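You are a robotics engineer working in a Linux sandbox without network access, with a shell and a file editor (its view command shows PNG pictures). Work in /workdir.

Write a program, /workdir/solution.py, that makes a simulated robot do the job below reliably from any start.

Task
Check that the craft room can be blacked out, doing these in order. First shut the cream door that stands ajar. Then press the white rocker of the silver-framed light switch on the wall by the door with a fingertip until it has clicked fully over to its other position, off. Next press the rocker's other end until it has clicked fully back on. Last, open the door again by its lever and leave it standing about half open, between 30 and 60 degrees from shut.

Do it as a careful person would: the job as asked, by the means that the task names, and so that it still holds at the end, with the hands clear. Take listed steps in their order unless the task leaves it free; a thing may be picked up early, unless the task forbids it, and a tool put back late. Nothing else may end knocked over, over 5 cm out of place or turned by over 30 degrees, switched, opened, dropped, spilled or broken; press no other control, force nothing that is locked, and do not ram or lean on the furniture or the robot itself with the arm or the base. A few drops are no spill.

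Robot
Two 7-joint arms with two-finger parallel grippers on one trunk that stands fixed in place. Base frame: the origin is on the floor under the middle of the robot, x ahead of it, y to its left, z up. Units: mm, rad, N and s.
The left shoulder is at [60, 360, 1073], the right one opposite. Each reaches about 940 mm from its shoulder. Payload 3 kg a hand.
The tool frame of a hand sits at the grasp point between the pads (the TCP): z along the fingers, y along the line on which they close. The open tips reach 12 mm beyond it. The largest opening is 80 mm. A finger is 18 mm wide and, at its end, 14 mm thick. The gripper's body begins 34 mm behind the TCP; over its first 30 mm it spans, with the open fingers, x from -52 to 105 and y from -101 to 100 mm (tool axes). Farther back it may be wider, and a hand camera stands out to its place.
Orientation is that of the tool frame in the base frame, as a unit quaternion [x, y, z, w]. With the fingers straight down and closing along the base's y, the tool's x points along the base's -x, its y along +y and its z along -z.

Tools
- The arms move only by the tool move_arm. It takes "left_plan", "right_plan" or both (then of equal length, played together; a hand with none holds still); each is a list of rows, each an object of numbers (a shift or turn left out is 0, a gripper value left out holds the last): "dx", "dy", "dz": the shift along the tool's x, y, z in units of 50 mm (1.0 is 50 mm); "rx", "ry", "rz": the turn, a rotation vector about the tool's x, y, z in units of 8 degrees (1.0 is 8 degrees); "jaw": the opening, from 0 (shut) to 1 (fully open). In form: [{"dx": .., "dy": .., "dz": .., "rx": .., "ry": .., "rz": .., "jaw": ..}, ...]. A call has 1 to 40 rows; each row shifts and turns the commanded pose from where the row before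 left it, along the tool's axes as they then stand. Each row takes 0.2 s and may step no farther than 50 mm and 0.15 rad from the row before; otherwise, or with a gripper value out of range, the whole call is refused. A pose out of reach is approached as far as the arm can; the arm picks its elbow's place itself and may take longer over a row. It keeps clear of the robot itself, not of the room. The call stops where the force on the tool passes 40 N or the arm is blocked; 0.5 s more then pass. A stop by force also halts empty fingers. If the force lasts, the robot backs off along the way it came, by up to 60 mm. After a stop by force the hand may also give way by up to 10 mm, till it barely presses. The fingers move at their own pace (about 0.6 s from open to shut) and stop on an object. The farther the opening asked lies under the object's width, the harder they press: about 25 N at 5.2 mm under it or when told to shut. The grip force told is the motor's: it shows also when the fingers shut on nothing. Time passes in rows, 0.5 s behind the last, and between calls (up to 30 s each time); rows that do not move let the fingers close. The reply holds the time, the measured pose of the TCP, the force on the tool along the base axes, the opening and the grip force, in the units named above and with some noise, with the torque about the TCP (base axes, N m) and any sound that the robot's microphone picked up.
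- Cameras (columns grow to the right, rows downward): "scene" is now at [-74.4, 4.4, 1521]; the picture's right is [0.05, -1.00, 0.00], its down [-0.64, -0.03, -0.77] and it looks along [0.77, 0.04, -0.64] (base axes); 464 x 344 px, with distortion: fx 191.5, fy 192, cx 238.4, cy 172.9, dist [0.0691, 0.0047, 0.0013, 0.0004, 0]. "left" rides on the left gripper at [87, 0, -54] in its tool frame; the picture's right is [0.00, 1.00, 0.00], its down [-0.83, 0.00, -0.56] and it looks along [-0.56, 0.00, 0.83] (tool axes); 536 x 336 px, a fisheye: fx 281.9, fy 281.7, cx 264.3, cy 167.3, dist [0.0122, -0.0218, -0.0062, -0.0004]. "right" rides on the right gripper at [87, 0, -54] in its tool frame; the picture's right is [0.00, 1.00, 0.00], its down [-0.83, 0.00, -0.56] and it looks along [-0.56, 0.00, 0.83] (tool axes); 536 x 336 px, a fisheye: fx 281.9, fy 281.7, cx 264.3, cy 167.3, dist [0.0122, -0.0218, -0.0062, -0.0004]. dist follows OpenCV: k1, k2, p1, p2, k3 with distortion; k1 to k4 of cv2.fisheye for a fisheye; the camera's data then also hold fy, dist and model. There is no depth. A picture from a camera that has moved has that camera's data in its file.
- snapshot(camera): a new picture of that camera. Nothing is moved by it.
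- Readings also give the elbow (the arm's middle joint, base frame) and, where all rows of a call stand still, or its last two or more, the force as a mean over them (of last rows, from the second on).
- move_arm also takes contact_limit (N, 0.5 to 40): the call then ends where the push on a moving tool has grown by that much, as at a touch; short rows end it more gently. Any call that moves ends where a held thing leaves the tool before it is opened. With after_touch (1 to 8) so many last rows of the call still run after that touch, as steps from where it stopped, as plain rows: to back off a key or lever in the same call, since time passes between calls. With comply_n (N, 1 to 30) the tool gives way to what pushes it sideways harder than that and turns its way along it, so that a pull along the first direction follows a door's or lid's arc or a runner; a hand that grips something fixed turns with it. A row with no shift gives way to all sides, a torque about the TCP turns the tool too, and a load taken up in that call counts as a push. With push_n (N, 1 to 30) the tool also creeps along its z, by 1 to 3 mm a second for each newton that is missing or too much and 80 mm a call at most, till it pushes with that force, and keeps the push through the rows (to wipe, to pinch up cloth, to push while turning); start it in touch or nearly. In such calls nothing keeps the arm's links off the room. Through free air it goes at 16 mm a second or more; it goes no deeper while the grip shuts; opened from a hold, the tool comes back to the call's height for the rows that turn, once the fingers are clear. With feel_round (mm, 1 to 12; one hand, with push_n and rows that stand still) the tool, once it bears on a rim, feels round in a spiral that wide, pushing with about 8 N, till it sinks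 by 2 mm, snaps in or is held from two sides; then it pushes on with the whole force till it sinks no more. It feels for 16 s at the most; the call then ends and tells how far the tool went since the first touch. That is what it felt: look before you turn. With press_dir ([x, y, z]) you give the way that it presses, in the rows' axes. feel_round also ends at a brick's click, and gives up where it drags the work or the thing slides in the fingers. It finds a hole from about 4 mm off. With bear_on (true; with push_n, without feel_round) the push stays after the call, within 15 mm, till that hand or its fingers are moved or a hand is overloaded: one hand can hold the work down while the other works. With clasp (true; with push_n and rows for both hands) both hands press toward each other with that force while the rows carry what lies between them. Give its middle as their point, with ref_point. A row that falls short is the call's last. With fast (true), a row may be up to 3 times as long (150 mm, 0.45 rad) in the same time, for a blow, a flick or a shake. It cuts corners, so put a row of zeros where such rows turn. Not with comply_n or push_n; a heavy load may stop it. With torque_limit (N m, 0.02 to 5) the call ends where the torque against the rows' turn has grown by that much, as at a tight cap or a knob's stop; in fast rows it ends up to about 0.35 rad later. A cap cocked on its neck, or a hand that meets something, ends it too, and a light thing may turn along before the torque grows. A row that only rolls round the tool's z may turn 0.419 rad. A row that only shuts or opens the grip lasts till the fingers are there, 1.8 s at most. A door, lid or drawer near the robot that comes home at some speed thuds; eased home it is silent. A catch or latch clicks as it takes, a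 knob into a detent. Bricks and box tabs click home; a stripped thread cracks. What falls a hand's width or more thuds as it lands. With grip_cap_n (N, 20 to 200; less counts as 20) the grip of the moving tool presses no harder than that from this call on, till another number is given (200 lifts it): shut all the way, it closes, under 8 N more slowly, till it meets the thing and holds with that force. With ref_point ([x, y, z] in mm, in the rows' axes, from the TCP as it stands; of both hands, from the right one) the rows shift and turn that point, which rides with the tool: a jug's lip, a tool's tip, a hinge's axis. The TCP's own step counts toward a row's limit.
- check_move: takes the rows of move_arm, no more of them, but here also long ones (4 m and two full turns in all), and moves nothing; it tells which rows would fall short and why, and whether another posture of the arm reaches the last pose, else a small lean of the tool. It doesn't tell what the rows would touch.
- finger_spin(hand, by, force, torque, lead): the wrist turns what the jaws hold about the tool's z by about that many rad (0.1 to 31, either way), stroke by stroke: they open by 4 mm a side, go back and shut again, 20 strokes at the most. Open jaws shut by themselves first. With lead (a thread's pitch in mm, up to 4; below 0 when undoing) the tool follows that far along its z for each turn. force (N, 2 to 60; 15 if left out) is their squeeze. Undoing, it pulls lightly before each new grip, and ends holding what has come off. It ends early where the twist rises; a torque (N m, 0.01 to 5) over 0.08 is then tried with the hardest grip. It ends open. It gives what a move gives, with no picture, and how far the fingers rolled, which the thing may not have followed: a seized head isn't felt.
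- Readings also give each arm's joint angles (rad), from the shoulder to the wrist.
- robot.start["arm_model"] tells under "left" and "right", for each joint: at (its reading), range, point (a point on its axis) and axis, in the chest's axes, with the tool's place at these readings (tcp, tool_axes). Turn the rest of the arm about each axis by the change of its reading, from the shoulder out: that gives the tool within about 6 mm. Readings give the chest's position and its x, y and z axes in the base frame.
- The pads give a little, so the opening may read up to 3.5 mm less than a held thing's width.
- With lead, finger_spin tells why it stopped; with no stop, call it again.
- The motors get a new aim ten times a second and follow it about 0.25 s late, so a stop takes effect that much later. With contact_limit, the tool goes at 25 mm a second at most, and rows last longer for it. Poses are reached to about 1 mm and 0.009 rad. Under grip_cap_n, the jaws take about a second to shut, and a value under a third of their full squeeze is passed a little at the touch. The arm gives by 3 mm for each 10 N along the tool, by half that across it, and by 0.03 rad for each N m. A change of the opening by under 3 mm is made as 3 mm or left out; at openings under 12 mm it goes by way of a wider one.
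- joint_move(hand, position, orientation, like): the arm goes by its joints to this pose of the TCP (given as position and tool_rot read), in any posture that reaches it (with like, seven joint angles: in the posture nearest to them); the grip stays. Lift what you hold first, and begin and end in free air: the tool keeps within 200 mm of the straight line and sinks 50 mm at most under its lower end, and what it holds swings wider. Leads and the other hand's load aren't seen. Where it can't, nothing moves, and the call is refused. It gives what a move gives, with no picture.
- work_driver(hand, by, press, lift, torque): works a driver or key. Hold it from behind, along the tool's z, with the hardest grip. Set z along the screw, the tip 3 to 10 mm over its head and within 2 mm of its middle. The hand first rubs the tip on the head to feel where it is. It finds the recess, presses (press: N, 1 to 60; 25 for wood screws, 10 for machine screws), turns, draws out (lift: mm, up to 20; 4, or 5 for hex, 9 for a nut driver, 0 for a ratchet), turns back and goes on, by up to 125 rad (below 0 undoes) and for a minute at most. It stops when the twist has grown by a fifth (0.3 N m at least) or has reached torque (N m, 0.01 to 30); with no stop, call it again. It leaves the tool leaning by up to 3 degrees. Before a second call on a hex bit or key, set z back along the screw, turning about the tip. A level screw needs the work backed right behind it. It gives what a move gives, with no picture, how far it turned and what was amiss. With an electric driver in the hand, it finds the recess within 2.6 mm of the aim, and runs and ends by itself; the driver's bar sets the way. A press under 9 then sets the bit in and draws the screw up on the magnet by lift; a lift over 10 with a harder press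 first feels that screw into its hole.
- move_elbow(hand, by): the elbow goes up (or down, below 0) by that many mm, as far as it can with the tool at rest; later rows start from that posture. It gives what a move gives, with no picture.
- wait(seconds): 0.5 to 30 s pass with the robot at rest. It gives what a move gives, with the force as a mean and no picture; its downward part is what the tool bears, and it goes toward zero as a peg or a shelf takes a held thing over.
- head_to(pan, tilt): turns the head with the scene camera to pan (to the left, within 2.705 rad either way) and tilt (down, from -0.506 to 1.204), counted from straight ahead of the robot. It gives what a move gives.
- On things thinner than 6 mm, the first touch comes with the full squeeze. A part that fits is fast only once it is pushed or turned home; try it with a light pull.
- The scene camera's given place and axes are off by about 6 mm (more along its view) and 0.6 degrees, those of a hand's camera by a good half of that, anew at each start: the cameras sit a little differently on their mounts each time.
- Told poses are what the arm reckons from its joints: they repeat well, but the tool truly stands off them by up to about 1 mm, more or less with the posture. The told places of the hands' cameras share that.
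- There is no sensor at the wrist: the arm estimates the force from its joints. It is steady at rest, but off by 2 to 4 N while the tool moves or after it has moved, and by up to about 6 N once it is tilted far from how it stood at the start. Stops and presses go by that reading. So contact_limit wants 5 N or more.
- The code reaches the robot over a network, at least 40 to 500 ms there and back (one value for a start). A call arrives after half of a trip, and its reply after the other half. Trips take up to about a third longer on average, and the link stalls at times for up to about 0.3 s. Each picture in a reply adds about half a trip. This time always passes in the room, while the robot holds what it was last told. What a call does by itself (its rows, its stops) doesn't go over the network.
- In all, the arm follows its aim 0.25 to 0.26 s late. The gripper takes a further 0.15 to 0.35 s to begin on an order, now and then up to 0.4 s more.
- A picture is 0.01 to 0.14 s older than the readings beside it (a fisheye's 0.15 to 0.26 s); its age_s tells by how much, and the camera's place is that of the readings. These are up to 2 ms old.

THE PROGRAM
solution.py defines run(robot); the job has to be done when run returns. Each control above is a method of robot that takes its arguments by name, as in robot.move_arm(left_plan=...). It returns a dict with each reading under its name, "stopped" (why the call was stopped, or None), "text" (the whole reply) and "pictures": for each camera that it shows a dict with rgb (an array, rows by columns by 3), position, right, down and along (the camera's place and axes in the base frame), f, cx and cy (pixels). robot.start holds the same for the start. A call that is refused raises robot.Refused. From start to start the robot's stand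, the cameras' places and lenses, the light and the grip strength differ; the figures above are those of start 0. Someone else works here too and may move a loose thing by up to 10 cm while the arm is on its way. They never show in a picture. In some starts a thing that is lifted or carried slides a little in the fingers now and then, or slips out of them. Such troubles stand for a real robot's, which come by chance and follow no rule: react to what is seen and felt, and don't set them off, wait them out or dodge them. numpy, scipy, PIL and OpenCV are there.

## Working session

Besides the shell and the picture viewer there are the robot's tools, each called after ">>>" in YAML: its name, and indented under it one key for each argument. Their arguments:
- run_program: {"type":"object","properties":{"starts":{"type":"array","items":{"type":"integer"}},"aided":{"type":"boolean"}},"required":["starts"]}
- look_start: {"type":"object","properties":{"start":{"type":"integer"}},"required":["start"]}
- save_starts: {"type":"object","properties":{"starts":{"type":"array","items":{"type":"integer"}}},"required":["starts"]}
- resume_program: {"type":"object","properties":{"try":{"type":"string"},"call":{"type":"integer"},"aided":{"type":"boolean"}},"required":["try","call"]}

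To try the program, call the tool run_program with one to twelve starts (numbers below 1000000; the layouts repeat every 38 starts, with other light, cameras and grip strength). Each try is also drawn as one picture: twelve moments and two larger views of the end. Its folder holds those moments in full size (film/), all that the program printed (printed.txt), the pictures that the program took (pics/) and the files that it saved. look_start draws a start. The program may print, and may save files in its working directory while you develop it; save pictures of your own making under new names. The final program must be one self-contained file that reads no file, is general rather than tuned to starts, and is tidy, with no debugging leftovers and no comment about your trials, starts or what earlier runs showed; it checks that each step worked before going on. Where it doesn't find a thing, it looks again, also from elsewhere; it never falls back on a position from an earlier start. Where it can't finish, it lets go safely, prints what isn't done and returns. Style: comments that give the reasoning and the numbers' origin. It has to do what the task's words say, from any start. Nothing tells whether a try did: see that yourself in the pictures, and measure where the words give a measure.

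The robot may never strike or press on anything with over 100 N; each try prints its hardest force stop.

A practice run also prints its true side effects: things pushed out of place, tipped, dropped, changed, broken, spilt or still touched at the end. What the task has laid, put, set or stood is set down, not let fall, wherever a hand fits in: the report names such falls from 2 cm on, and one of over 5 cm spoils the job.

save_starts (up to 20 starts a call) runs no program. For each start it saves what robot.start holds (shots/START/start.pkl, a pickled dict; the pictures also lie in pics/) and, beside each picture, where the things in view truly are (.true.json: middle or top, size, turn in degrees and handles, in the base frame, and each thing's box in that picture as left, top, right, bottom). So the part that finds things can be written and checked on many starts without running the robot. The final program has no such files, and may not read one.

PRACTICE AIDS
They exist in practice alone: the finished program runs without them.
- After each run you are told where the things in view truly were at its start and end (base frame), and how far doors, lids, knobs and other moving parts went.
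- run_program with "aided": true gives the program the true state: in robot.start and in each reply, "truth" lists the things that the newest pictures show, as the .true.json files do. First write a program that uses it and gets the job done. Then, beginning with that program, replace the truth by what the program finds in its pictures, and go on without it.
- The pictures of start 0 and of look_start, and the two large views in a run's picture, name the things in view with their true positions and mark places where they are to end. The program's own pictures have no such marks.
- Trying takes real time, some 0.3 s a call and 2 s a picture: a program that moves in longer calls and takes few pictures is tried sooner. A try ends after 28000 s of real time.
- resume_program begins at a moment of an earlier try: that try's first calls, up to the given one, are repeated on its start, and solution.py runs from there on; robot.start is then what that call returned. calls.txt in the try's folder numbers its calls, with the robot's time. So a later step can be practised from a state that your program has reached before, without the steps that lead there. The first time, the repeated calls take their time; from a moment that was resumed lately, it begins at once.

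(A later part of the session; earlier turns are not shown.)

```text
61 m 109.7 8 {'contact_limit': 8} [704.4, 50.1, 1019.7] F [1.3, 0.3, 3.3] 56.2 [0.5, 0.49, 0.09, 1.74, -2.51, 0.49, 1.1] 
62 m 111.6 2  [704.1, 50.5, 1018.8] F [1.1, 0.9, 3.6] 16.2 [0.5, 0.49, 0.09, 1.74, -2.51, 0.49, 1.1] 
63 m 115.1 13  [702.9, 38.9, 980.2] F [2.3, 9.7, 15.2] 15.9 [0.64, 0.54, -0.06, 1.74, -2.06, 0.51, 0.22] 
64 m 116.5 3  [702.6, 34.1, 973.0] F [0.5, 8.9, 15.2] 15.9 [0.66, 0.55, -0.08, 1.75, -2.0, 0.54, 0.07] 
65 m 118.7 7 {'contact_limit': 25} [668.0, 36.9, 972.2] F [3.7, 7.8, 13.3] 15.9 [0.7, 0.48, -0.06, 1.86, -1.94, 0.64, 0.07] 
66 m 126.8 36  [670.7, 54.0, 1018.5] F [2.5, -3.1, 1.2] 15.9 [0.61, 0.42, 0.02, 1.85, -2.4, 0.56, 1.08] 
   == unlatch True 0.0s
67 m 131.6 20 {'comply_n': 6} [455.3, 120.0, 1018.3] F [0.6, -3.5, -0.1] 15.9 [0.91, 0.26, 0.23, 2.15, -1.7, 1.18, 0.87] 
68 m 133.7 2  [455.5, 119.8, 1018.3] F [2.8, -0.5, 1.4] 55.9 [0.91, 0.26, 0.23, 2.15, -1.7, 1.18, 0.87] 
69 m 135.3 4  [403.5, 124.1, 1034.8] F [3.0, 0.3, 2.1] 55.9 [0.96, 0.19, 0.28, 2.2, -1.61, 1.24, 0.86] 
   == pull_door [ 467.2   35.1 1019.5   24.6] 0.0s
70 m 137.2 5  [305.5, 73.6, 1138.3] F [1.0, -0.9, 0.7] 79.9 [1.04, -0.16, 0.39, 2.35, -1.31, 1.4, 0.68] 
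72 snap right light 4.87
73 m 140.6 4  [307.5, 36.2, 1024.3] F [1.1, 0.3, 4.1] 79.9 [1.0, -0.08, 0.4, 2.61, -1.61, 1.31, 1.03] 
75 snap right light 4.86
   == fit_lever [ 467.3   27.9 1019.3   23.4] 0.74 0.1s
76 m 144.3 5  [396.1, 38.2, 1025.2] F [0.4, 0.2, 4.4] 55.9 [0.83, -0.12, 0.21, 2.62, -2.28, 0.94, 1.27] 
77 m 146.7 8 {'contact_limit': 8} [430.2, 52.1, 1019.8] F [0.5, -0.7, 1.3] 55.9 [0.8, -0.02, 0.18, 2.53, -2.35, 0.93, 1.28] 
78 m 148.5 2  [430.2, 52.2, 1020.3] F [1.1, 0.1, 3.9] 19.2 [0.8, -0.02, 0.18, 2.53, -2.35, 0.94, 1.27] 
79 m 152.7 17 {'comply_n': 6} [256.1, 174.2, 1020.2] F [2.1, -0.3, 3.3] 19.2 [1.11, 0.26, 0.48, 2.21, -1.6, 1.49, 1.0] 
80 m 154.3 2  [256.8, 173.7, 1020.5] F [2.1, -0.9, 2.8] 56.4 [1.1, 0.26, 0.48, 2.22, -1.6, 1.48, 1.01] 
81 m 155.9 4  [203.2, 169.6, 1029.1] F [0.5, -0.3, 2.2] 56.4 [1.16, 0.24, 0.53, 2.22, -1.52, 1.56, 1.01] 
   == pull_door [ 285.2  141.2 1019.3   40.4] 0.0s
82 m 158.9 11  [299.9, -129.6, 1150.7] F [1.3, 2.2, -2.2] 56.4 [1.23, -0.95, -0.22, 2.72, -0.63, 1.2, -0.31] 
85 snap scene light 5.15
   == spot_lever [ 280.4  134.7 1019.5   42.4] 0.42 0.0s
Done: door shut, light off and on again, door left 40 degrees open.

start 12: the program ran to its end; ended at 167 s after 85 calls; force stops 0; side effects: none; picture: runs/011_start12/film.png
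truly, at the start (base frame, mm): door middle [770.0, 307.0, 999.0], turned to 15.0 degrees (shut 0.0, open 100.0); light switch rocker middle [836.0, -350.0, 1143.0], turned to 7.0 degrees (shut -7.0, open 7.0); door lever middle [695.0, 28.0, 1021.0], turned to -0.0 degrees (shut 0.0, open 40.0)
truly, at the end (base frame, mm): door middle [615.0, 376.0, 999.0], turned to 40.0 degrees (shut 0.0, open 100.0); light switch rocker middle [836.0, -350.0, 1143.0], turned to 7.0 degrees (shut -7.0, open 7.0); door lever middle [429.0, 155.0, 1021.0], turned to -0.0 degrees (shut 0.0, open 40.0)
truly, parts that move: door turns from 0 (shut) to 100 (open) degrees: 15 at the start, -0 to 40 on the way, 40 at the end; light switch rocker turns from -7 (shut) to 7 (open) degrees: 7 at the start, -7 to 7 on the way, 7 at the end; door lever turns from 0 (shut) to 40 (open) degrees: -0 at the start, -0 to 36.9 on the way, -0 at the end
0.0 6  [769.7, 40.0, 1027.9] F [1.1, -2.0, -2.1] 56.0 [0.33, 0.65, 0.21, 1.48, -2.55, 0.37, 1.02] 
61 m 112.4 8 {'contact_limit': 8} [804.0, 50.9, 1019.2] F [0.5, -2.1, -1.6] 56.0 [0.34, 0.79, 0.2, 1.28, -2.49, 0.31, 0.93] 
62 m 115.0 2  [803.8, 50.9, 1017.8] F [-1.4, -3.1, -1.0] 16.4 [0.34, 0.79, 0.2, 1.28, -2.49, 0.31, 0.93] 
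63 m 118.4 13  [803.0, 40.4, 980.6] F [2.1, 3.9, 8.8] 15.7 [0.53, 0.8, -0.07, 1.32, -1.92, 0.34, 0.01] 
64 m 120.0 3  [803.1, 34.2, 971.2] F [1.5, 8.2, 9.1] 15.7 [0.55, 0.81, -0.09, 1.34, -1.85, 0.39, -0.18] 
65 m 122.2 7 {'contact_limit': 25} [768.3, 37.4, 971.3] F [1.0, 8.4, 7.5] 15.7 [0.61, 0.72, -0.09, 1.49, -1.86, 0.48, -0.11] 
66 m 130.2 36  [770.8, 53.9, 1017.7] F [0.1, -6.4, -1.7] 16.1 [0.45, 0.68, 0.09, 1.45, -2.42, 0.39, 0.97] ['heard: thud']
   == unlatch True 0.0s
67 m 135.1 20 {'comply_n': 6} [556.4, 119.7, 1017.8] F [-2.0, -8.6, -1.9] 16.1 [0.76, 0.39, 0.22, 1.96, -1.81, 1.06, 0.81] 
68 m 137.9 2  [556.8, 119.6, 1016.7] F [0.4, -1.2, 0.9] 56.0 [0.76, 0.39, 0.22, 1.96, -1.82, 1.06, 0.83] 
69 m 139.5 4  [505.2, 124.1, 1033.2] F [1.5, -1.7, -2.3] 56.0 [0.8, 0.3, 0.26, 2.05, -1.75, 1.12, 0.82] 
   == pull_door [ 568.4   30.3 1019.3   23.6] 0.0s
70 m 141.4 5  [406.2, 66.4, 1139.2] F [0.9, -2.4, -0.8] 80.1 [0.85, -0.11, 0.34, 2.3, -1.47, 1.21, 0.65] 
72 snap right light 4.97
73 m 144.9 4  [409.5, 28.5, 1024.5] F [0.6, -1.1, -1.3] 80.1 [0.8, -0.02, 0.32, 2.54, -1.88, 1.16, 1.05] 
75 snap right light 4.88
   == fit_lever [ 568.4   26.  1019.8   23.6] 0.66 0.1s
76 m 148.4 4  [496.4, 36.5, 1025.4] F [2.6, -0.7, -2.0] 56.0 [0.66, 0.04, 0.18, 2.42, -2.49, 0.85, 1.31] 
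77 m 150.8 8 {'contact_limit': 8} [530.6, 49.0, 1019.5] F [1.4, -2.2, -0.9] 56.0 [0.64, 0.14, 0.17, 2.32, -2.53, 0.83, 1.31] 
78 m 152.4 2  [530.6, 49.2, 1019.9] F [1.8, -2.6, -2.6] 19.6 [0.64, 0.14, 0.17, 2.32, -2.53, 0.84, 1.3] 
79 m 156.6 17 {'comply_n': 6} [357.6, 169.9, 1020.1] F [-1.0, -3.6, -0.7] 19.6 [0.95, 0.28, 0.42, 2.18, -1.77, 1.37, 0.99] 
80 m 158.4 2  [359.1, 170.7, 1020.3] F [1.2, -3.2, -2.0] 55.6 [0.94, 0.28, 0.42, 2.19, -1.78, 1.34, 1.0] 
81 m 160.0 4  [305.5, 165.6, 1029.2] F [0.7, -1.2, -1.7] 55.6 [0.99, 0.22, 0.48, 2.24, -1.68, 1.4, 1.0] 
   == pull_door [ 388.2  139.2 1019.8   40.7] 0.0s
82 m 163.0 11  [298.9, -129.8, 1149.2] F [-0.5, -1.8, 0.7] 55.6 [1.15, -0.95, -0.16, 2.73, -0.58, 1.15, -0.35] 
85 snap scene light 4.89
   == spot_lever [ 397.9  135.5 1019.3   39.7] 0.54 0.0s
Done: door shut, light off and on again, door left 40 degrees open.

start 54: the program ran to its end; ended at 25 s after 21 calls; force stops 0; side effects: none; picture: runs/011_start54/film.png
truly, at the start (base frame, mm): door middle [770.0, 307.0, 999.0], turned to 15.0 degrees (shut 0.0, open 100.0); light switch rocker middle [836.0, -350.0, 1143.0], turned to 7.0 degrees (shut -7.0, open 7.0); door lever middle [695.0, 28.0, 1021.0], turned to -0.0 degrees (shut 0.0, open 40.0)
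truly, at the end (base frame, mm): door middle [770.0, 307.0, 999.0], turned to 15.0 degrees (shut 0.0, open 100.0); light switch rocker middle [836.0, -350.0, 1143.0], turned to 7.0 degrees (shut -7.0, open 7.0); door lever middle [695.0, 28.0, 1021.0], turned to -0.0 degrees (shut 0.0, open 40.0)
truly, parts that move: door turns from 0 (shut) to 100 (open) degrees: 15 at the start, 15 to 15 on the way, 15 at the end; light switch rocker turns from -7 (shut) to 7 (open) degrees: 7 at the start, 7 to 7 on the way, 7 at the end; door lever turns from 0 (shut) to 40 (open) degrees: -0 at the start, -0 to -0 on the way, -0 at the end
1 m 1.6 5  [379.3, 193.1, 1297.3] F [-0.3, 0.7, 0.0] 79.9 [0.29, -0.58, 0.13, 2.04, 0.07, 1.67, 0.4] 
2 j 5.5 0  [59.9, 840.1, 1299.9] F [-0.7, 0.1, 0.2] 79.9 [-1.52, -0.21, -0.05, 1.72, -0.01, 1.64, 0.01] 
3 m 7.5 7  [400.0, -360.6, 1279.5] F [-0.5, 2.3, 2.9] 79.9 [0.14, -0.65, -0.1, 2.14, -0.05, 1.65, 0.06] 
6 snap scene light 5.05
   == spot_lever [ 730.  -10. 1000.    0.] 0.4 0.2s
7 j 13.8 0  [539.6, -54.7, 1130.1] F [-1.6, 0.7, 1.2] 79.9 [0.58, -0.21, 0.06, 2.42, -2.24, 0.62, 0.91] 
8 m 14.6 1  [540.6, -54.8, 1130.3] F [-2.0, 1.1, 1.6] 79.9 [0.57, -0.21, 0.06, 2.42, -2.23, 0.62, 0.91] 
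10 snap right light 5.00
   == fit_mount [ 2.   3.8 -1.5] 0.98 0.1s
   == fit_lever [ 672.1   -1.6 1017.5   10. ] 0.43 0.1s
11 m 16.8 1  [539.7, -71.0, 1159.5] F [-1.9, 2.0, 0.7] 79.9 [0.55, -0.28, 0.04, 2.42, -2.2, 0.55, 0.84] 
13 snap right light 5.06
   == fit_lever [ 669.5   -2.4 1018.9   10. ] 0.43 0.1s
14 m 18.9 1  [540.8, -85.1, 1190.3] F [-3.4, 1.9, 1.1] 79.9 [0.53, -0.33, 0.02, 2.4, -2.17, 0.48, 0.77] 
16 snap right light 5.06
   == fit_lever [ 670.3   -1.9 1017.7   10. ] 0.41 0.1s
17 m 21.0 1  [539.4, -100.5, 1219.7] F [-1.5, 0.8, 2.1] 79.9 [0.5, -0.39, -0.0, 2.39, -2.13, 0.42, 0.7] 
19 snap right light 4.99
   == fit_lever [ 670.3   -0.9 1017.4   10. ] 0.34 0.1s
Not done: shut the door, switch the light off, switch it on again, open the door. Reason: the hand camera does not find the door's lever
20 m 23.7 2  [539.3, -100.3, 1219.4] F [-1.9, 0.8, 2.3] 56.0 [0.51, -0.39, -0.0, 2.39, -2.13, 0.42, 0.7] 
21 m 25.1 4  [486.2, -108.1, 1229.5] F [-1.3, 1.3, 2.7] 56.0 [0.53, -0.57, 0.02, 2.53, -2.0, 0.43, 0.58]

start 28: the program ran to its end; ended at 168 s after 85 calls; force stops 1, the hardest at 40 N; side effects: none; picture: runs/011_start28/film.png
truly, at the start (base frame, mm): door middle [770.0, 357.0, 999.0], turned to 15.0 degrees (shut 0.0, open 100.0); light switch rocker middle [836.0, -300.0, 1143.0], turned to 7.0 degrees (shut -7.0, open 7.0); door lever middle [695.0, 78.0, 1021.0], turned to -0.0 degrees (shut 0.0, open 40.0)
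truly, at the end (base frame, mm): door middle [610.0, 430.0, 999.0], turned to 40.8 degrees (shut 0.0, open 100.0); light switch rocker middle [836.0, -300.0, 1143.0], turned to 7.0 degrees (shut -7.0, open 7.0); door lever middle [421.0, 211.0, 1021.0], turned to -0.0 degrees (shut 0.0, open 40.0)
truly, parts that move: door turns from 0 (shut) to 100 (open) degrees: 15 at the start, -0 to 40.8 on the way, 40.8 at the end; light switch rocker turns from -7 (shut) to 7 (open) degrees: 7 at the start, -7 to 7 on the way, 7 at the end; door lever turns from 0 (shut) to 40 (open) degrees: -0 at the start, -0 to 37.6 on the way, -0 at the end
, 0.54, 1.06] 
60 m 110.8 6  [770.5, 88.7, 1028.9] F [0.8, -1.6, 2.0] 56.5 [0.28, 0.75, 0.36, 1.38, -2.44, 0.43, 0.81] 
61 m 113.2 8 {'contact_limit': 8} [804.6, 100.4, 1019.7] F [1.3, -0.3, 2.4] 56.5 [0.3, 0.9, 0.35, 1.16, -2.37, 0.36, 0.69] 
62 m 115.0 2  [804.1, 100.3, 1018.7] F [-0.7, 0.1, 1.6] 16.0 [0.3, 0.9, 0.35, 1.16, -2.37, 0.36, 0.69] 
63 m 118.6 13  [803.3, 89.8, 981.8] F [1.6, 9.5, 10.0] 15.8 [0.41, 0.9, 0.21, 1.2, -1.91, 0.48, -0.18] 
64 m 120.0 3  [802.6, 83.4, 972.3] F [2.3, 11.8, 8.9] 15.8 [0.43, 0.9, 0.19, 1.22, -1.86, 0.53, -0.34] 
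65 m 122.4 8 {'contact_limit': 25} [767.2, 86.4, 971.7] F [1.7, 9.8, 8.2] 15.8 [0.48, 0.8, 0.18, 1.38, -1.86, 0.63, -0.26] 
66 m 131.2 36  [770.4, 103.6, 1018.3] F [0.8, -1.5, -2.5] 16.0 [0.37, 0.77, 0.29, 1.35, -2.33, 0.47, 0.76] ['heard: thud']
   == unlatch True 0.0s
67 m 136.1 20 {'comply_n': 6} [551.5, 171.1, 1018.6] F [1.2, 5.0, 0.5] 16.0 [0.68, 0.52, 0.4, 1.81, -1.84, 1.2, 0.75] 
68 m 138.5 2  [552.1, 169.4, 1016.5] F [0.2, -0.3, 1.4] 56.0 [0.68, 0.52, 0.4, 1.81, -1.84, 1.2, 0.75] 
69 m 140.1 4  [499.2, 173.8, 1029.2] F [0.6, -0.9, 3.5] 56.0 [0.72, 0.44, 0.44, 1.9, -1.78, 1.26, 0.77] 
   == pull_door [ 563.6   77.6 1020.    22.9] 0.0s
70 m 142.0 5  [400.8, 111.1, 1139.7] F [0.8, 1.7, 0.4] 80.0 [0.72, 0.0, 0.52, 2.18, -1.48, 1.27, 0.64] 
72 snap right light 4.85
73 m 145.4 4  [403.6, 74.1, 1024.9] F [-0.6, -0.9, 0.9] 80.0 [0.69, 0.08, 0.5, 2.42, -1.84, 1.21, 1.01] 
75 snap right light 4.87
   == fit_lever [ 564.1   78.7 1019.8   24.1] 0.68 0.1s
76 m 149.1 4  [493.8, 90.7, 1024.6] F [0.5, -0.8, 0.2] 56.0 [0.55, 0.15, 0.37, 2.31, -2.39, 0.89, 1.21] 
77 m 151.5 8 {'contact_limit': 8} [527.8, 103.6, 1019.2] F [0.0, -1.0, 1.3] 56.0 [0.53, 0.24, 0.35, 2.2, -2.43, 0.87, 1.19] 
78 m 153.4 2  [527.4, 104.0, 1019.9] F [0.4, 0.1, 3.3] 18.8 [0.54, 0.24, 0.35, 2.2, -2.43, 0.88, 1.18] 
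79 m 157.6 17 {'comply_n': 6} [351.7, 228.9, 1020.2] F [-1.1, -2.7, 2.4] 17.5 [0.91, 0.48, 0.55, 1.97, -1.83, 1.53, 0.86] 
80 m 159.2 2  [354.2, 229.2, 1020.2] F [2.1, 0.3, 2.2] 56.5 [0.9, 0.48, 0.55, 1.97, -1.83, 1.51, 0.87] 
81 m 160.9 4  [299.0, 226.2, 1026.4] F [1.3, 2.4, -0.4] 56.5 [0.96, 0.44, 0.59, 2.01, -1.75, 1.58, 0.88] 
   == pull_door [ 380.9  196.3 1019.8   41.2] 0.0s
82 m 164.4 12  [299.2, -129.3, 1149.5] F [-1.1, 1.4, 4.5] 56.5 [1.02, -0.93, -0.06, 2.74, -0.49, 1.11, -0.42] 
85 snap scene light 4.98
   == spot_lever [ 371.4  188.6 1020.    40.6] 0.42 0.0s
Done: door shut, light off and on again, door left 41 degrees open.

start 45: the program ran to its end; ended at 141 s after 85 calls; force stops 0; side effects: none; picture: runs/011_start45/film.png
truly, at the start (base frame, mm): door middle [770.0, 357.0, 999.0], turned to 15.0 degrees (shut 0.0, open 100.0); light switch rocker middle [836.0, -300.0, 1143.0], turned to 7.0 degrees (shut -7.0, open 7.0); door lever middle [695.0, 79.0, 1021.0], turned to -0.0 degrees (shut 0.0, open 40.0)
truly, at the end (base frame, mm): door middle [604.0, 434.0, 999.0], turned to 41.9 degrees (shut 0.0, open 100.0); light switch rocker middle [836.0, -300.0, 1143.0], turned to 7.0 degrees (shut -7.0, open 7.0); door lever middle [411.0, 219.0, 1021.0], turned to -0.0 degrees (shut 0.0, open 40.0)
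truly, parts that move: door turns from 0 (shut) to 100 (open) degrees: 15 at the start, -0 to 41.9 on the way, 41.9 at the end; light switch rocker turns from -7 (shut) to 7 (open) degrees: 7 at the start, -7 to 7 on the way, 7 at the end; door lever turns from 0 (shut) to 40 (open) degrees: -0 at the start, -0 to 36.9 on the way, -0 at the end
, 2.13, -2.42, 0.57, 1.03] 
60 m 91.4 6  [770.1, 90.8, 1028.9] F [1.1, -0.6, 0.2] 56.3 [0.3, 0.75, 0.35, 1.37, -2.39, 0.42, 0.77] 
61 m 93.6 8 {'contact_limit': 8} [804.7, 102.4, 1019.7] F [0.7, -1.7, -2.3] 56.3 [0.32, 0.9, 0.34, 1.15, -2.31, 0.37, 0.65] 
62 m 95.8 2  [804.8, 102.0, 1018.3] F [0.1, -3.4, -1.4] 16.0 [0.32, 0.9, 0.34, 1.15, -2.31, 0.37, 0.65] 
63 m 99.0 13  [802.6, 91.6, 981.5] F [1.1, 5.9, 8.5] 15.7 [0.42, 0.9, 0.22, 1.2, -1.89, 0.5, -0.2] 
64 m 100.1 3  [801.9, 85.2, 972.1] F [1.9, 7.6, 8.8] 15.7 [0.44, 0.9, 0.2, 1.22, -1.83, 0.56, -0.37] 
65 m 102.3 8 {'contact_limit': 25} [766.8, 88.5, 971.6] F [2.3, 7.6, 7.2] 15.7 [0.48, 0.8, 0.19, 1.37, -1.84, 0.65, -0.27] 
66 m 110.1 36  [769.1, 105.7, 1018.2] F [1.5, -4.5, -1.2] 16.0 [0.38, 0.77, 0.28, 1.35, -2.29, 0.48, 0.74] 
   == unlatch True 0.0s
67 m 114.7 20 {'comply_n': 6} [546.2, 176.3, 1018.0] F [-1.7, -2.9, -4.7] 15.7 [0.69, 0.52, 0.4, 1.8, -1.81, 1.19, 0.74] 
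68 m 116.4 2  [546.9, 175.8, 1018.1] F [1.1, -0.8, 0.2] 55.7 [0.69, 0.52, 0.4, 1.8, -1.81, 1.19, 0.74] 
69 m 117.8 4  [494.4, 180.0, 1034.7] F [1.8, -0.2, -1.3] 55.7 [0.73, 0.44, 0.44, 1.89, -1.74, 1.25, 0.74] 
   == pull_door [ 557.6   85.7 1020.8   23.9] 0.0s
70 m 119.5 5  [395.1, 122.5, 1141.3] F [0.3, -1.1, -1.2] 79.7 [0.75, 0.04, 0.52, 2.13, -1.46, 1.32, 0.64] 
72 snap right light 4.90
73 m 122.1 4  [397.5, 84.4, 1025.4] F [1.3, 0.6, -1.8] 79.7 [0.73, 0.11, 0.49, 2.39, -1.8, 1.25, 0.99] 
75 snap right light 4.86
   == fit_lever [ 555.5   84.3 1020.5   24.5] 0.7 0.1s
76 m 124.7 4  [484.1, 96.8, 1026.0] F [1.8, -1.2, -2.5] 55.7 [0.58, 0.15, 0.37, 2.31, -2.36, 0.91, 1.2] 
77 m 126.9 8 {'contact_limit': 8} [518.6, 108.9, 1021.2] F [1.5, -1.2, -0.8] 55.7 [0.56, 0.24, 0.35, 2.21, -2.4, 0.88, 1.18] 
78 m 128.6 2  [518.3, 109.1, 1020.4] F [1.0, -0.6, -1.0] 18.9 [0.56, 0.24, 0.35, 2.21, -2.4, 0.89, 1.18] 
79 m 132.6 17 {'comply_n': 6} [341.5, 239.7, 1020.3] F [1.8, 0.5, -1.7] 18.6 [0.93, 0.49, 0.55, 1.94, -1.79, 1.51, 0.9] 
80 m 134.2 2  [341.9, 239.3, 1020.5] F [1.2, 0.0, -1.0] 55.7 [0.92, 0.48, 0.55, 1.94, -1.78, 1.49, 0.9] 
81 m 135.6 4  [286.7, 235.9, 1028.2] F [-0.2, -0.9, -1.3] 55.7 [0.98, 0.45, 0.59, 1.98, -1.71, 1.57, 0.92] 
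   == pull_door [ 369.3  205.3 1020.5   41.6] 0.0s
82 m 138.6 12  [300.9, -129.6, 1149.1] F [0.9, 0.2, -0.7] 55.7 [1.02, -0.94, -0.07, 2.74, -0.5, 1.1, -0.42] 
85 snap scene light 4.91
   == spot_lever [ 363.4  210.6 1020.8   41.6] 0.38 0.0s
Done: door shut, light off and on again, door left 41 degrees open.

start 10: the program ran to its end; ended at 153 s after 85 calls; force stops 0; side effects: none; picture: runs/011_start10/film.png
truly, at the start (base frame, mm): door middle [720.0, 307.0, 999.0], turned to 15.0 degrees (shut 0.0, open 100.0); light switch rocker middle [786.0, -350.0, 1143.0], turned to 7.0 degrees (shut -7.0, open 7.0); door lever middle [645.0, 29.0, 1021.0], turned to -0.0 degrees (shut 0.0, open 40.0)
truly, at the end (base frame, mm): door middle [551.0, 387.0, 999.0], turned to 42.4 degrees (shut 0.0, open 100.0); light switch rocker middle [786.0, -350.0, 1143.0], turned to 7.0 degrees (shut -7.0, open 7.0); door lever middle [357.0, 173.0, 1021.0], turned to -0.0 degrees (shut 0.0, open 40.0)
truly, parts that move: door turns from 0 (shut) to 100 (open) degrees: 15 at the start, -0 to 42.4 on the way, 42.4 at the end; light switch rocker turns from -7 (shut) to 7 (open) degrees: 7 at the start, -7 to 7 on the way, 7 at the end; door lever turns from 0 (shut) to 40 (open) degrees: -0 at the start, -0 to 37.1 on the way, -0 at the end
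 
60 m 101.0 6  [719.7, 42.2, 1031.2] F [-2.7, 0.4, -1.1] 56.4 [0.48, 0.5, 0.08, 1.69, -2.53, 0.45, 1.12] 
61 m 103.2 8 {'contact_limit': 8} [755.0, 51.9, 1021.8] F [-1.9, 0.2, -1.1] 56.4 [0.47, 0.62, 0.08, 1.52, -2.51, 0.4, 1.07] 
62 m 104.9 2  [754.1, 52.0, 1019.0] F [-3.8, -0.1, -3.3] 16.2 [0.47, 0.62, 0.08, 1.52, -2.52, 0.4, 1.08] 
63 m 108.2 13  [753.5, 42.4, 982.9] F [-1.7, 9.5, 6.1] 15.9 [0.66, 0.67, -0.16, 1.53, -2.0, 0.4, 0.17] 
64 m 109.7 4  [753.2, 35.7, 972.2] F [0.1, 14.0, 4.8] 15.9 [0.69, 0.68, -0.18, 1.55, -1.9, 0.45, -0.05] 
65 m 112.0 8 {'contact_limit': 25} [717.3, 38.8, 971.9] F [0.8, 12.4, 3.9] 15.9 [0.74, 0.6, -0.17, 1.68, -1.87, 0.56, -0.03] 
66 m 119.9 36  [720.0, 55.7, 1018.8] F [-1.6, -2.9, -4.4] 15.9 [0.59, 0.54, -0.02, 1.66, -2.4, 0.48, 1.05] 
   == unlatch True 0.0s
67 m 124.6 20 {'comply_n': 6} [493.1, 128.5, 1018.8] F [-0.2, 2.4, -6.8] 15.9 [0.92, 0.32, 0.17, 2.06, -1.73, 1.14, 0.85] 
68 m 126.5 2  [494.2, 128.0, 1019.1] F [-1.5, 0.0, -2.5] 55.9 [0.91, 0.32, 0.17, 2.05, -1.73, 1.14, 0.84] 
69 m 128.0 4  [439.7, 131.7, 1034.1] F [-1.1, -0.2, -2.2] 55.9 [0.96, 0.24, 0.22, 2.13, -1.65, 1.22, 0.83] 
   == pull_door [ 503.8   38.7 1020.8   24.5] 0.0s
70 m 129.7 5  [342.2, 76.7, 1139.8] F [-2.3, 1.2, -0.7] 79.9 [1.03, -0.13, 0.31, 2.32, -1.37, 1.34, 0.67] 
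72 snap right light 4.85
73 m 132.7 4  [344.2, 38.9, 1026.6] F [-2.4, 0.0, -1.8] 79.9 [0.99, -0.06, 0.32, 2.57, -1.7, 1.27, 1.03] 
75 snap right light 4.82
   == fit_lever [ 502.7   34.2 1020.3   24.9] 0.72 0.1s
76 m 135.7 4  [431.3, 47.0, 1025.1] F [-2.9, -0.9, -1.6] 55.9 [0.83, -0.04, 0.16, 2.53, -2.31, 0.93, 1.25] 
77 m 138.0 8 {'contact_limit': 8} [466.4, 58.9, 1019.3] F [-3.7, -1.1, -0.3] 55.9 [0.8, 0.05, 0.13, 2.44, -2.36, 0.91, 1.26] 
78 m 139.9 2  [466.4, 59.6, 1020.8] F [-0.9, 0.4, 1.7] 18.9 [0.8, 0.05, 0.13, 2.44, -2.38, 0.92, 1.25] 
79 m 144.0 17 {'comply_n': 6} [287.2, 193.3, 1020.5] F [-2.4, -2.8, 2.3] 17.6 [1.13, 0.35, 0.41, 2.11, -1.65, 1.55, 0.92] 
80 m 145.5 2  [287.7, 193.5, 1019.9] F [-1.6, 0.2, -1.7] 56.4 [1.12, 0.34, 0.41, 2.12, -1.65, 1.52, 0.93] 
81 m 147.0 4  [232.7, 191.6, 1026.2] F [-1.0, -0.5, -1.4] 56.4 [1.19, 0.33, 0.47, 2.12, -1.57, 1.61, 0.94] 
   == pull_door [ 314.5  158.3 1020.3   41.9] 0.0s
82 m 149.9 11  [299.2, -130.6, 1149.2] F [-1.8, 0.5, -1.0] 56.4 [1.21, -0.96, -0.2, 2.73, -0.62, 1.18, -0.31] 
85 snap scene light 4.91
   == spot_lever [ 306.9  168.7 1020.8   42.4] 0.5 0.0s
Done: door shut, light off and on again, door left 41 degrees open.

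start 2: the program ran to its end; ended at 146 s after 88 calls; force stops 0; side effects: none; picture: runs/011_start2/film.png
truly, at the start (base frame, mm): door middle [720.0, 357.0, 999.0], turned to 15.0 degrees (shut 0.0, open 100.0); light switch rocker middle [786.0, -300.0, 1143.0], turned to 7.0 degrees (shut -7.0, open 7.0); door lever middle [645.0, 78.0, 1021.0], turned to -0.0 degrees (shut 0.0, open 40.0)
truly, at the end (base frame, mm): door middle [567.0, 425.0, 999.0], turned to 39.6 degrees (shut 0.0, open 100.0); light switch rocker middle [786.0, -300.0, 1143.0], turned to 7.0 degrees (shut -7.0, open 7.0); door lever middle [383.0, 202.0, 1021.0], turned to -0.0 degrees (shut 0.0, open 40.0)
truly, parts that move: door turns from 0 (shut) to 100 (open) degrees: 15 at the start, -0 to 39.6 on the way, 39.6 at the end; light switch rocker turns from -7 (shut) to 7 (open) degrees: 7 at the start, -7 to 7 on the way, 7 at the end; door lever turns from 0 (shut) to 40 (open) degrees: -0 at the start, -0 to 37.7 on the way, -0 at the end
2.36, 0.59, 1.06] 
63 m 96.2 6  [721.2, 88.9, 1029.6] F [1.9, -0.5, -0.4] 56.4 [0.49, 0.58, 0.13, 1.58, -2.42, 0.45, 0.98] 
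64 m 98.4 8 {'contact_limit': 8} [755.5, 100.1, 1019.9] F [1.9, -0.3, 0.7] 56.4 [0.48, 0.71, 0.13, 1.4, -2.38, 0.4, 0.92] 
65 m 100.2 2  [755.2, 100.2, 1018.0] F [0.8, -1.4, -1.3] 15.7 [0.48, 0.71, 0.13, 1.4, -2.38, 0.4, 0.92] 
66 m 103.5 13  [754.1, 89.3, 980.9] F [0.1, 6.2, 7.6] 15.4 [0.61, 0.74, -0.02, 1.43, -1.9, 0.48, 0.0] 
67 m 104.6 3  [753.8, 83.3, 972.0] F [1.6, 9.8, 7.8] 15.4 [0.62, 0.75, -0.03, 1.44, -1.83, 0.52, -0.17] 
68 m 106.6 7 {'contact_limit': 25} [720.0, 86.2, 971.8] F [2.4, 7.9, 7.3] 15.4 [0.67, 0.67, -0.02, 1.56, -1.81, 0.62, -0.13] 
69 m 114.4 36  [723.3, 102.9, 1018.1] F [2.4, -5.7, 1.5] 15.4 [0.59, 0.63, 0.04, 1.54, -2.29, 0.49, 0.92] 
   == unlatch True 0.0s
70 m 119.0 20 {'comply_n': 6} [510.3, 166.7, 1017.7] F [-1.7, -3.7, 0.7] 15.1 [0.9, 0.42, 0.2, 1.92, -1.76, 1.15, 0.81] 
71 m 120.8 2  [511.2, 166.4, 1018.1] F [0.4, 0.1, 0.7] 56.4 [0.9, 0.42, 0.19, 1.92, -1.76, 1.15, 0.81] 
72 m 122.2 4  [456.9, 169.8, 1029.9] F [1.4, -1.8, 0.5] 56.4 [0.95, 0.36, 0.24, 1.99, -1.69, 1.23, 0.82] 
   == pull_door [ 523.    80.5 1020.    23.8] 0.0s
73 m 123.8 5  [361.6, 116.4, 1140.5] F [-0.9, -1.5, 1.4] 79.9 [1.0, -0.01, 0.33, 2.19, -1.41, 1.34, 0.64] 
75 snap right light 4.92
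76 m 126.4 4  [363.5, 79.7, 1025.1] F [1.1, -1.3, 0.7] 79.9 [0.97, 0.06, 0.32, 2.44, -1.74, 1.28, 1.0] 
78 snap right light 4.95
   == fit_lever [ 522.2   75.3 1020.2   23.4] 0.71 0.1s
79 m 129.2 5  [450.5, 84.9, 1025.7] F [0.4, -1.1, -0.6] 55.9 [0.81, 0.06, 0.18, 2.41, -2.33, 0.91, 1.23] 
80 m 131.4 8 {'contact_limit': 8} [484.4, 98.7, 1020.0] F [1.0, -1.4, -0.2] 55.9 [0.78, 0.15, 0.16, 2.3, -2.37, 0.88, 1.24] 
81 m 133.4 2  [484.4, 98.9, 1020.3] F [1.6, -0.9, 1.1] 19.2 [0.78, 0.16, 0.16, 2.31, -2.38, 0.9, 1.23] 
82 m 137.4 17 {'comply_n': 6} [311.8, 217.5, 1020.4] F [-1.8, -6.2, -0.4] 19.2 [1.09, 0.37, 0.4, 2.06, -1.72, 1.44, 0.94] 
83 m 139.0 2  [312.9, 218.2, 1021.3] F [-0.9, -3.3, 0.6] 56.2 [1.08, 0.36, 0.4, 2.06, -1.71, 1.41, 0.96] 
84 m 140.4 4  [259.3, 213.3, 1029.9] F [0.4, -2.3, -0.5] 56.2 [1.13, 0.33, 0.45, 2.09, -1.63, 1.49, 0.96] 
   == pull_door [ 342.7  187.2 1020.2   40.5] 0.0s
85 m 143.3 11  [301.1, -130.2, 1148.2] F [-0.7, -0.9, -0.1] 56.2 [1.17, -0.95, -0.18, 2.73, -0.6, 1.16, -0.34] 
88 snap scene light 4.94
   == spot_lever [ 355.9  183.8 1020.    39.6] 0.54 0.0s
Done: door shut, light off and on again, door left 39 degrees open.

start 8: the program ran to its end; ended at 156 s after 97 calls; force stops 0; side effects: none; picture: runs/011_start8/film.png
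truly, at the start (base frame, mm): door middle [720.0, 357.0, 999.0], turned to 15.0 degrees (shut 0.0, open 100.0); light switch rocker middle [786.0, -300.0, 1143.0], turned to 7.0 degrees (shut -7.0, open 7.0); door lever middle [645.0, 78.0, 1021.0], turned to -0.0 degrees (shut 0.0, open 40.0)
truly, at the end (base frame, mm): door middle [556.0, 432.0, 999.0], turned to 41.5 degrees (shut 0.0, open 100.0); light switch rocker middle [786.0, -300.0, 1143.0], turned to 7.0 degrees (shut -7.0, open 7.0); door lever middle [365.0, 216.0, 1021.0], turned to -0.0 degrees (shut 0.0, open 40.0)
truly, parts that move: door turns from 0 (shut) to 100 (open) degrees: 15 at the start, -0 to 41.5 on the way, 41.5 at the end; light switch rocker turns from -7 (shut) to 7 (open) degrees: 7 at the start, -7 to 7 on the way, 7 at the end; door lever turns from 0 (shut) to 40 (open) degrees: -0 at the start, -0 to 36.6 on the way, -0 at the end
 0.42, 0.89] 
63 m 101.5 13  [751.3, 93.5, 981.5] F [-0.5, 7.6, 9.7] 15.8 [0.61, 0.74, -0.0, 1.43, -1.89, 0.5, 0.0] 
64 m 102.9 4  [751.2, 86.9, 971.2] F [0.3, 13.1, 8.6] 15.8 [0.62, 0.75, -0.01, 1.44, -1.82, 0.55, -0.18] 
65 m 105.2 8 {'contact_limit': 25} [715.6, 90.1, 971.1] F [0.6, 10.5, 7.8] 15.8 [0.68, 0.67, -0.01, 1.56, -1.8, 0.65, -0.14] 
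66 m 113.0 36  [718.8, 106.9, 1018.3] F [-0.7, -1.2, -0.5] 16.2 [0.58, 0.62, 0.07, 1.55, -2.26, 0.52, 0.88] ['heard: thud']
   == unlatch True 0.0s
67 m 117.6 20 {'comply_n': 6} [496.8, 176.7, 1018.0] F [-3.4, 0.0, 0.7] 15.8 [0.89, 0.44, 0.24, 1.89, -1.71, 1.19, 0.78] 
68 m 119.0 2  [498.5, 175.0, 1019.2] F [-0.1, 1.0, 1.2] 56.2 [0.89, 0.44, 0.24, 1.9, -1.72, 1.19, 0.8] 
69 m 120.5 4  [445.1, 179.9, 1032.2] F [0.0, 0.7, 0.7] 56.2 [0.94, 0.37, 0.28, 1.97, -1.66, 1.26, 0.8] 
   == pull_door [ 507.9   89.2 1020.    24.6] 0.0s
70 m 122.1 5  [347.0, 128.2, 1140.0] F [-1.3, 0.5, -0.1] 79.9 [1.0, 0.03, 0.38, 2.14, -1.38, 1.41, 0.64] 
72 snap right light 4.94
73 m 124.7 4  [349.6, 91.6, 1025.3] F [0.3, 1.2, -0.1] 79.9 [0.97, 0.09, 0.37, 2.41, -1.69, 1.32, 0.99] 
75 snap right light 4.91
   == fit_lever [ 508.2   82.6 1019.5   24.4] 0.7 0.1s
76 m 127.7 5  [437.2, 94.4, 1025.3] F [-0.7, 0.9, 0.9] 56.2 [0.8, 0.07, 0.22, 2.41, -2.28, 0.94, 1.21] 
77 m 130.2 8 {'contact_limit': 8} [470.6, 106.9, 1018.8] F [-1.0, 0.9, -0.5] 56.2 [0.78, 0.16, 0.2, 2.31, -2.33, 0.92, 1.21] 
78 m 131.8 2  [471.0, 107.0, 1019.9] F [-0.9, 0.3, 2.2] 18.7 [0.78, 0.16, 0.2, 2.31, -2.33, 0.92, 1.2] 
79 m 135.8 17 {'comply_n': 6} [293.2, 235.9, 1020.1] F [-1.6, 0.1, 3.2] 17.6 [1.12, 0.45, 0.43, 1.97, -1.7, 1.55, 0.89] 
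80 m 137.8 2  [293.7, 235.5, 1020.1] F [-1.5, 1.4, -0.4] 55.4 [1.12, 0.45, 0.43, 1.97, -1.7, 1.55, 0.89] 
81 m 139.2 4  [239.5, 232.9, 1025.6] F [-0.9, 0.4, 1.4] 55.4 [1.18, 0.43, 0.48, 1.99, -1.63, 1.62, 0.9] 
   == pull_door [ 322.3  203.3 1019.5   41.6] 0.0s
82 m 142.4 12  [301.5, -129.8, 1148.4] F [-1.3, -0.4, 0.7] 55.4 [1.15, -0.94, -0.16, 2.73, -0.58, 1.14, -0.35] 
85 snap scene light 4.87
   == spot_lever [ 311.4  196.7 1020.    42.9] 0.27 0.0s
88 snap scene light 4.87
   == spot_lever [ 311.4  196.7 1020.    42.9] 0.25 0.0s
91 snap scene light 4.93
   == spot_lever [ 316.2  200.3 1020.    42.4] 0.3 0.0s
94 snap scene light 4.88
   == spot_lever [ 316.2  192.3 1020.    42.4] 0.28 0.0s
97 snap scene light 4.88
   == spot_lever [ 311.4  196.7 1020.    42.9] 0.35 0.0s
Done: door shut, light off and on again, door left 41 degrees open.

start 13: the program ran to its end; ended at 155 s after 85 calls; force stops 0; side effects: none; picture: runs/011_start13/film.png
truly, at the start (base frame, mm): door middle [720.0, 357.0, 999.0], turned to 15.0 degrees (shut 0.0, open 100.0); light switch rocker middle [786.0, -300.0, 1143.0], turned to 7.0 degrees (shut -7.0, open 7.0); door lever middle [645.0, 79.0, 1021.0], turned to -0.0 degrees (shut 0.0, open 40.0)
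truly, at the end (base frame, mm): door middle [557.0, 432.0, 999.0], turned to 41.2 degrees (shut 0.0, open 100.0); light switch rocker middle [786.0, -300.0, 1143.0], turned to 7.0 degrees (shut -7.0, open 7.0); door lever middle [367.0, 214.0, 1021.0], turned to -0.0 degrees (shut 0.0, open 40.0)
truly, parts that move: door turns from 0 (shut) to 100 (open) degrees: 15 at the start, -0 to 41.2 on the way, 41.2 at the end; light switch rocker turns from -7 (shut) to 7 (open) degrees: 7 at the start, -7 to 7 on the way, 7 at the end; door lever turns from 0 (shut) to 40 (open) degrees: -0 at the start, -0 to 36.6 on the way, -0 at the end
60 m 100.6 6  [720.0, 91.6, 1028.3] F [-0.9, 2.2, -2.2] 55.5 [0.51, 0.59, 0.12, 1.57, -2.42, 0.44, 0.98] 
61 m 102.9 8 {'contact_limit': 8} [754.6, 102.2, 1019.3] F [-1.0, 1.7, -2.6] 55.5 [0.49, 0.71, 0.11, 1.4, -2.38, 0.4, 0.92] 
62 m 105.3 2  [754.3, 102.0, 1017.6] F [-4.9, 0.1, -4.2] 15.9 [0.49, 0.72, 0.12, 1.4, -2.38, 0.39, 0.92] 
63 m 108.7 13  [753.8, 91.5, 980.2] F [-0.9, 8.0, 5.4] 15.5 [0.62, 0.74, -0.03, 1.42, -1.9, 0.46, 0.01] 
64 m 110.0 3  [752.6, 85.8, 971.6] F [0.4, 11.5, 6.4] 15.5 [0.63, 0.75, -0.04, 1.44, -1.84, 0.51, -0.16] 
65 m 112.3 8 {'contact_limit': 25} [717.1, 88.9, 971.4] F [0.5, 12.7, 3.4] 15.5 [0.69, 0.67, -0.04, 1.57, -1.82, 0.61, -0.12] 
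66 m 120.2 36  [719.4, 105.6, 1017.6] F [-2.2, -3.5, -4.9] 15.9 [0.58, 0.62, 0.06, 1.55, -2.3, 0.49, 0.91] ['heard: thud']
   == unlatch True 0.0s
67 m 124.9 20 {'comply_n': 6} [498.9, 174.2, 1017.7] F [-0.9, 0.2, -2.8] 15.9 [0.9, 0.44, 0.23, 1.9, -1.72, 1.19, 0.78] 
68 m 127.2 2  [499.5, 173.0, 1017.7] F [-0.9, 0.2, -2.1] 55.9 [0.9, 0.44, 0.22, 1.9, -1.73, 1.19, 0.79] 
69 m 128.7 4  [446.1, 177.7, 1030.7] F [0.0, 1.2, -2.0] 55.9 [0.95, 0.37, 0.27, 1.97, -1.66, 1.26, 0.8] 
   == pull_door [ 510.8   83.1 1019.5   23.4] 0.0s
70 m 130.4 5  [348.8, 117.1, 1139.5] F [-0.7, 0.8, -2.9] 79.9 [1.0, -0.02, 0.36, 2.2, -1.4, 1.36, 0.65] 
72 snap right light 4.88
73 m 133.5 4  [351.3, 80.8, 1025.3] F [-0.2, 1.4, -1.0] 79.9 [0.96, 0.05, 0.35, 2.45, -1.72, 1.28, 1.0] 
75 snap right light 4.97
   == fit_lever [ 510.7   81.3 1019.8   23.8] 0.69 0.1s
76 m 136.6 4  [439.1, 92.0, 1025.1] F [-1.5, 1.4, -1.9] 55.9 [0.8, 0.06, 0.21, 2.41, -2.29, 0.93, 1.21] 
77 m 138.9 8 {'contact_limit': 8} [473.1, 105.2, 1019.4] F [-1.2, 1.2, -1.6] 55.9 [0.78, 0.15, 0.19, 2.31, -2.34, 0.9, 1.21] 
78 m 140.9 2  [473.0, 105.6, 1019.8] F [-0.4, 1.8, 0.8] 18.9 [0.78, 0.15, 0.19, 2.31, -2.34, 0.92, 1.2] 
79 m 145.0 17 {'comply_n': 6} [297.1, 232.0, 1019.9] F [1.0, 3.1, 0.4] 17.0 [1.13, 0.46, 0.42, 1.98, -1.74, 1.58, 0.9] 
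80 m 146.5 2  [297.3, 232.0, 1019.2] F [-0.7, 2.4, -2.5] 56.2 [1.13, 0.46, 0.42, 1.99, -1.74, 1.58, 0.92] 
81 m 148.0 4  [242.0, 229.5, 1022.4] F [-0.2, 1.5, -3.1] 56.2 [1.19, 0.45, 0.46, 2.0, -1.67, 1.66, 0.92] 
   == pull_door [ 325.7  198.5 1019.8   40.8] 0.0s
82 m 151.5 12  [300.7, -130.3, 1149.5] F [0.9, 0.4, -0.4] 56.2 [1.16, -0.94, -0.17, 2.73, -0.6, 1.16, -0.34] 
85 snap scene light 4.98
   == spot_lever [ 317.3  197.4 1019.5   41.2] 0.42 0.0s
Done: door shut, light off and on again, door left 41 degrees open.
```

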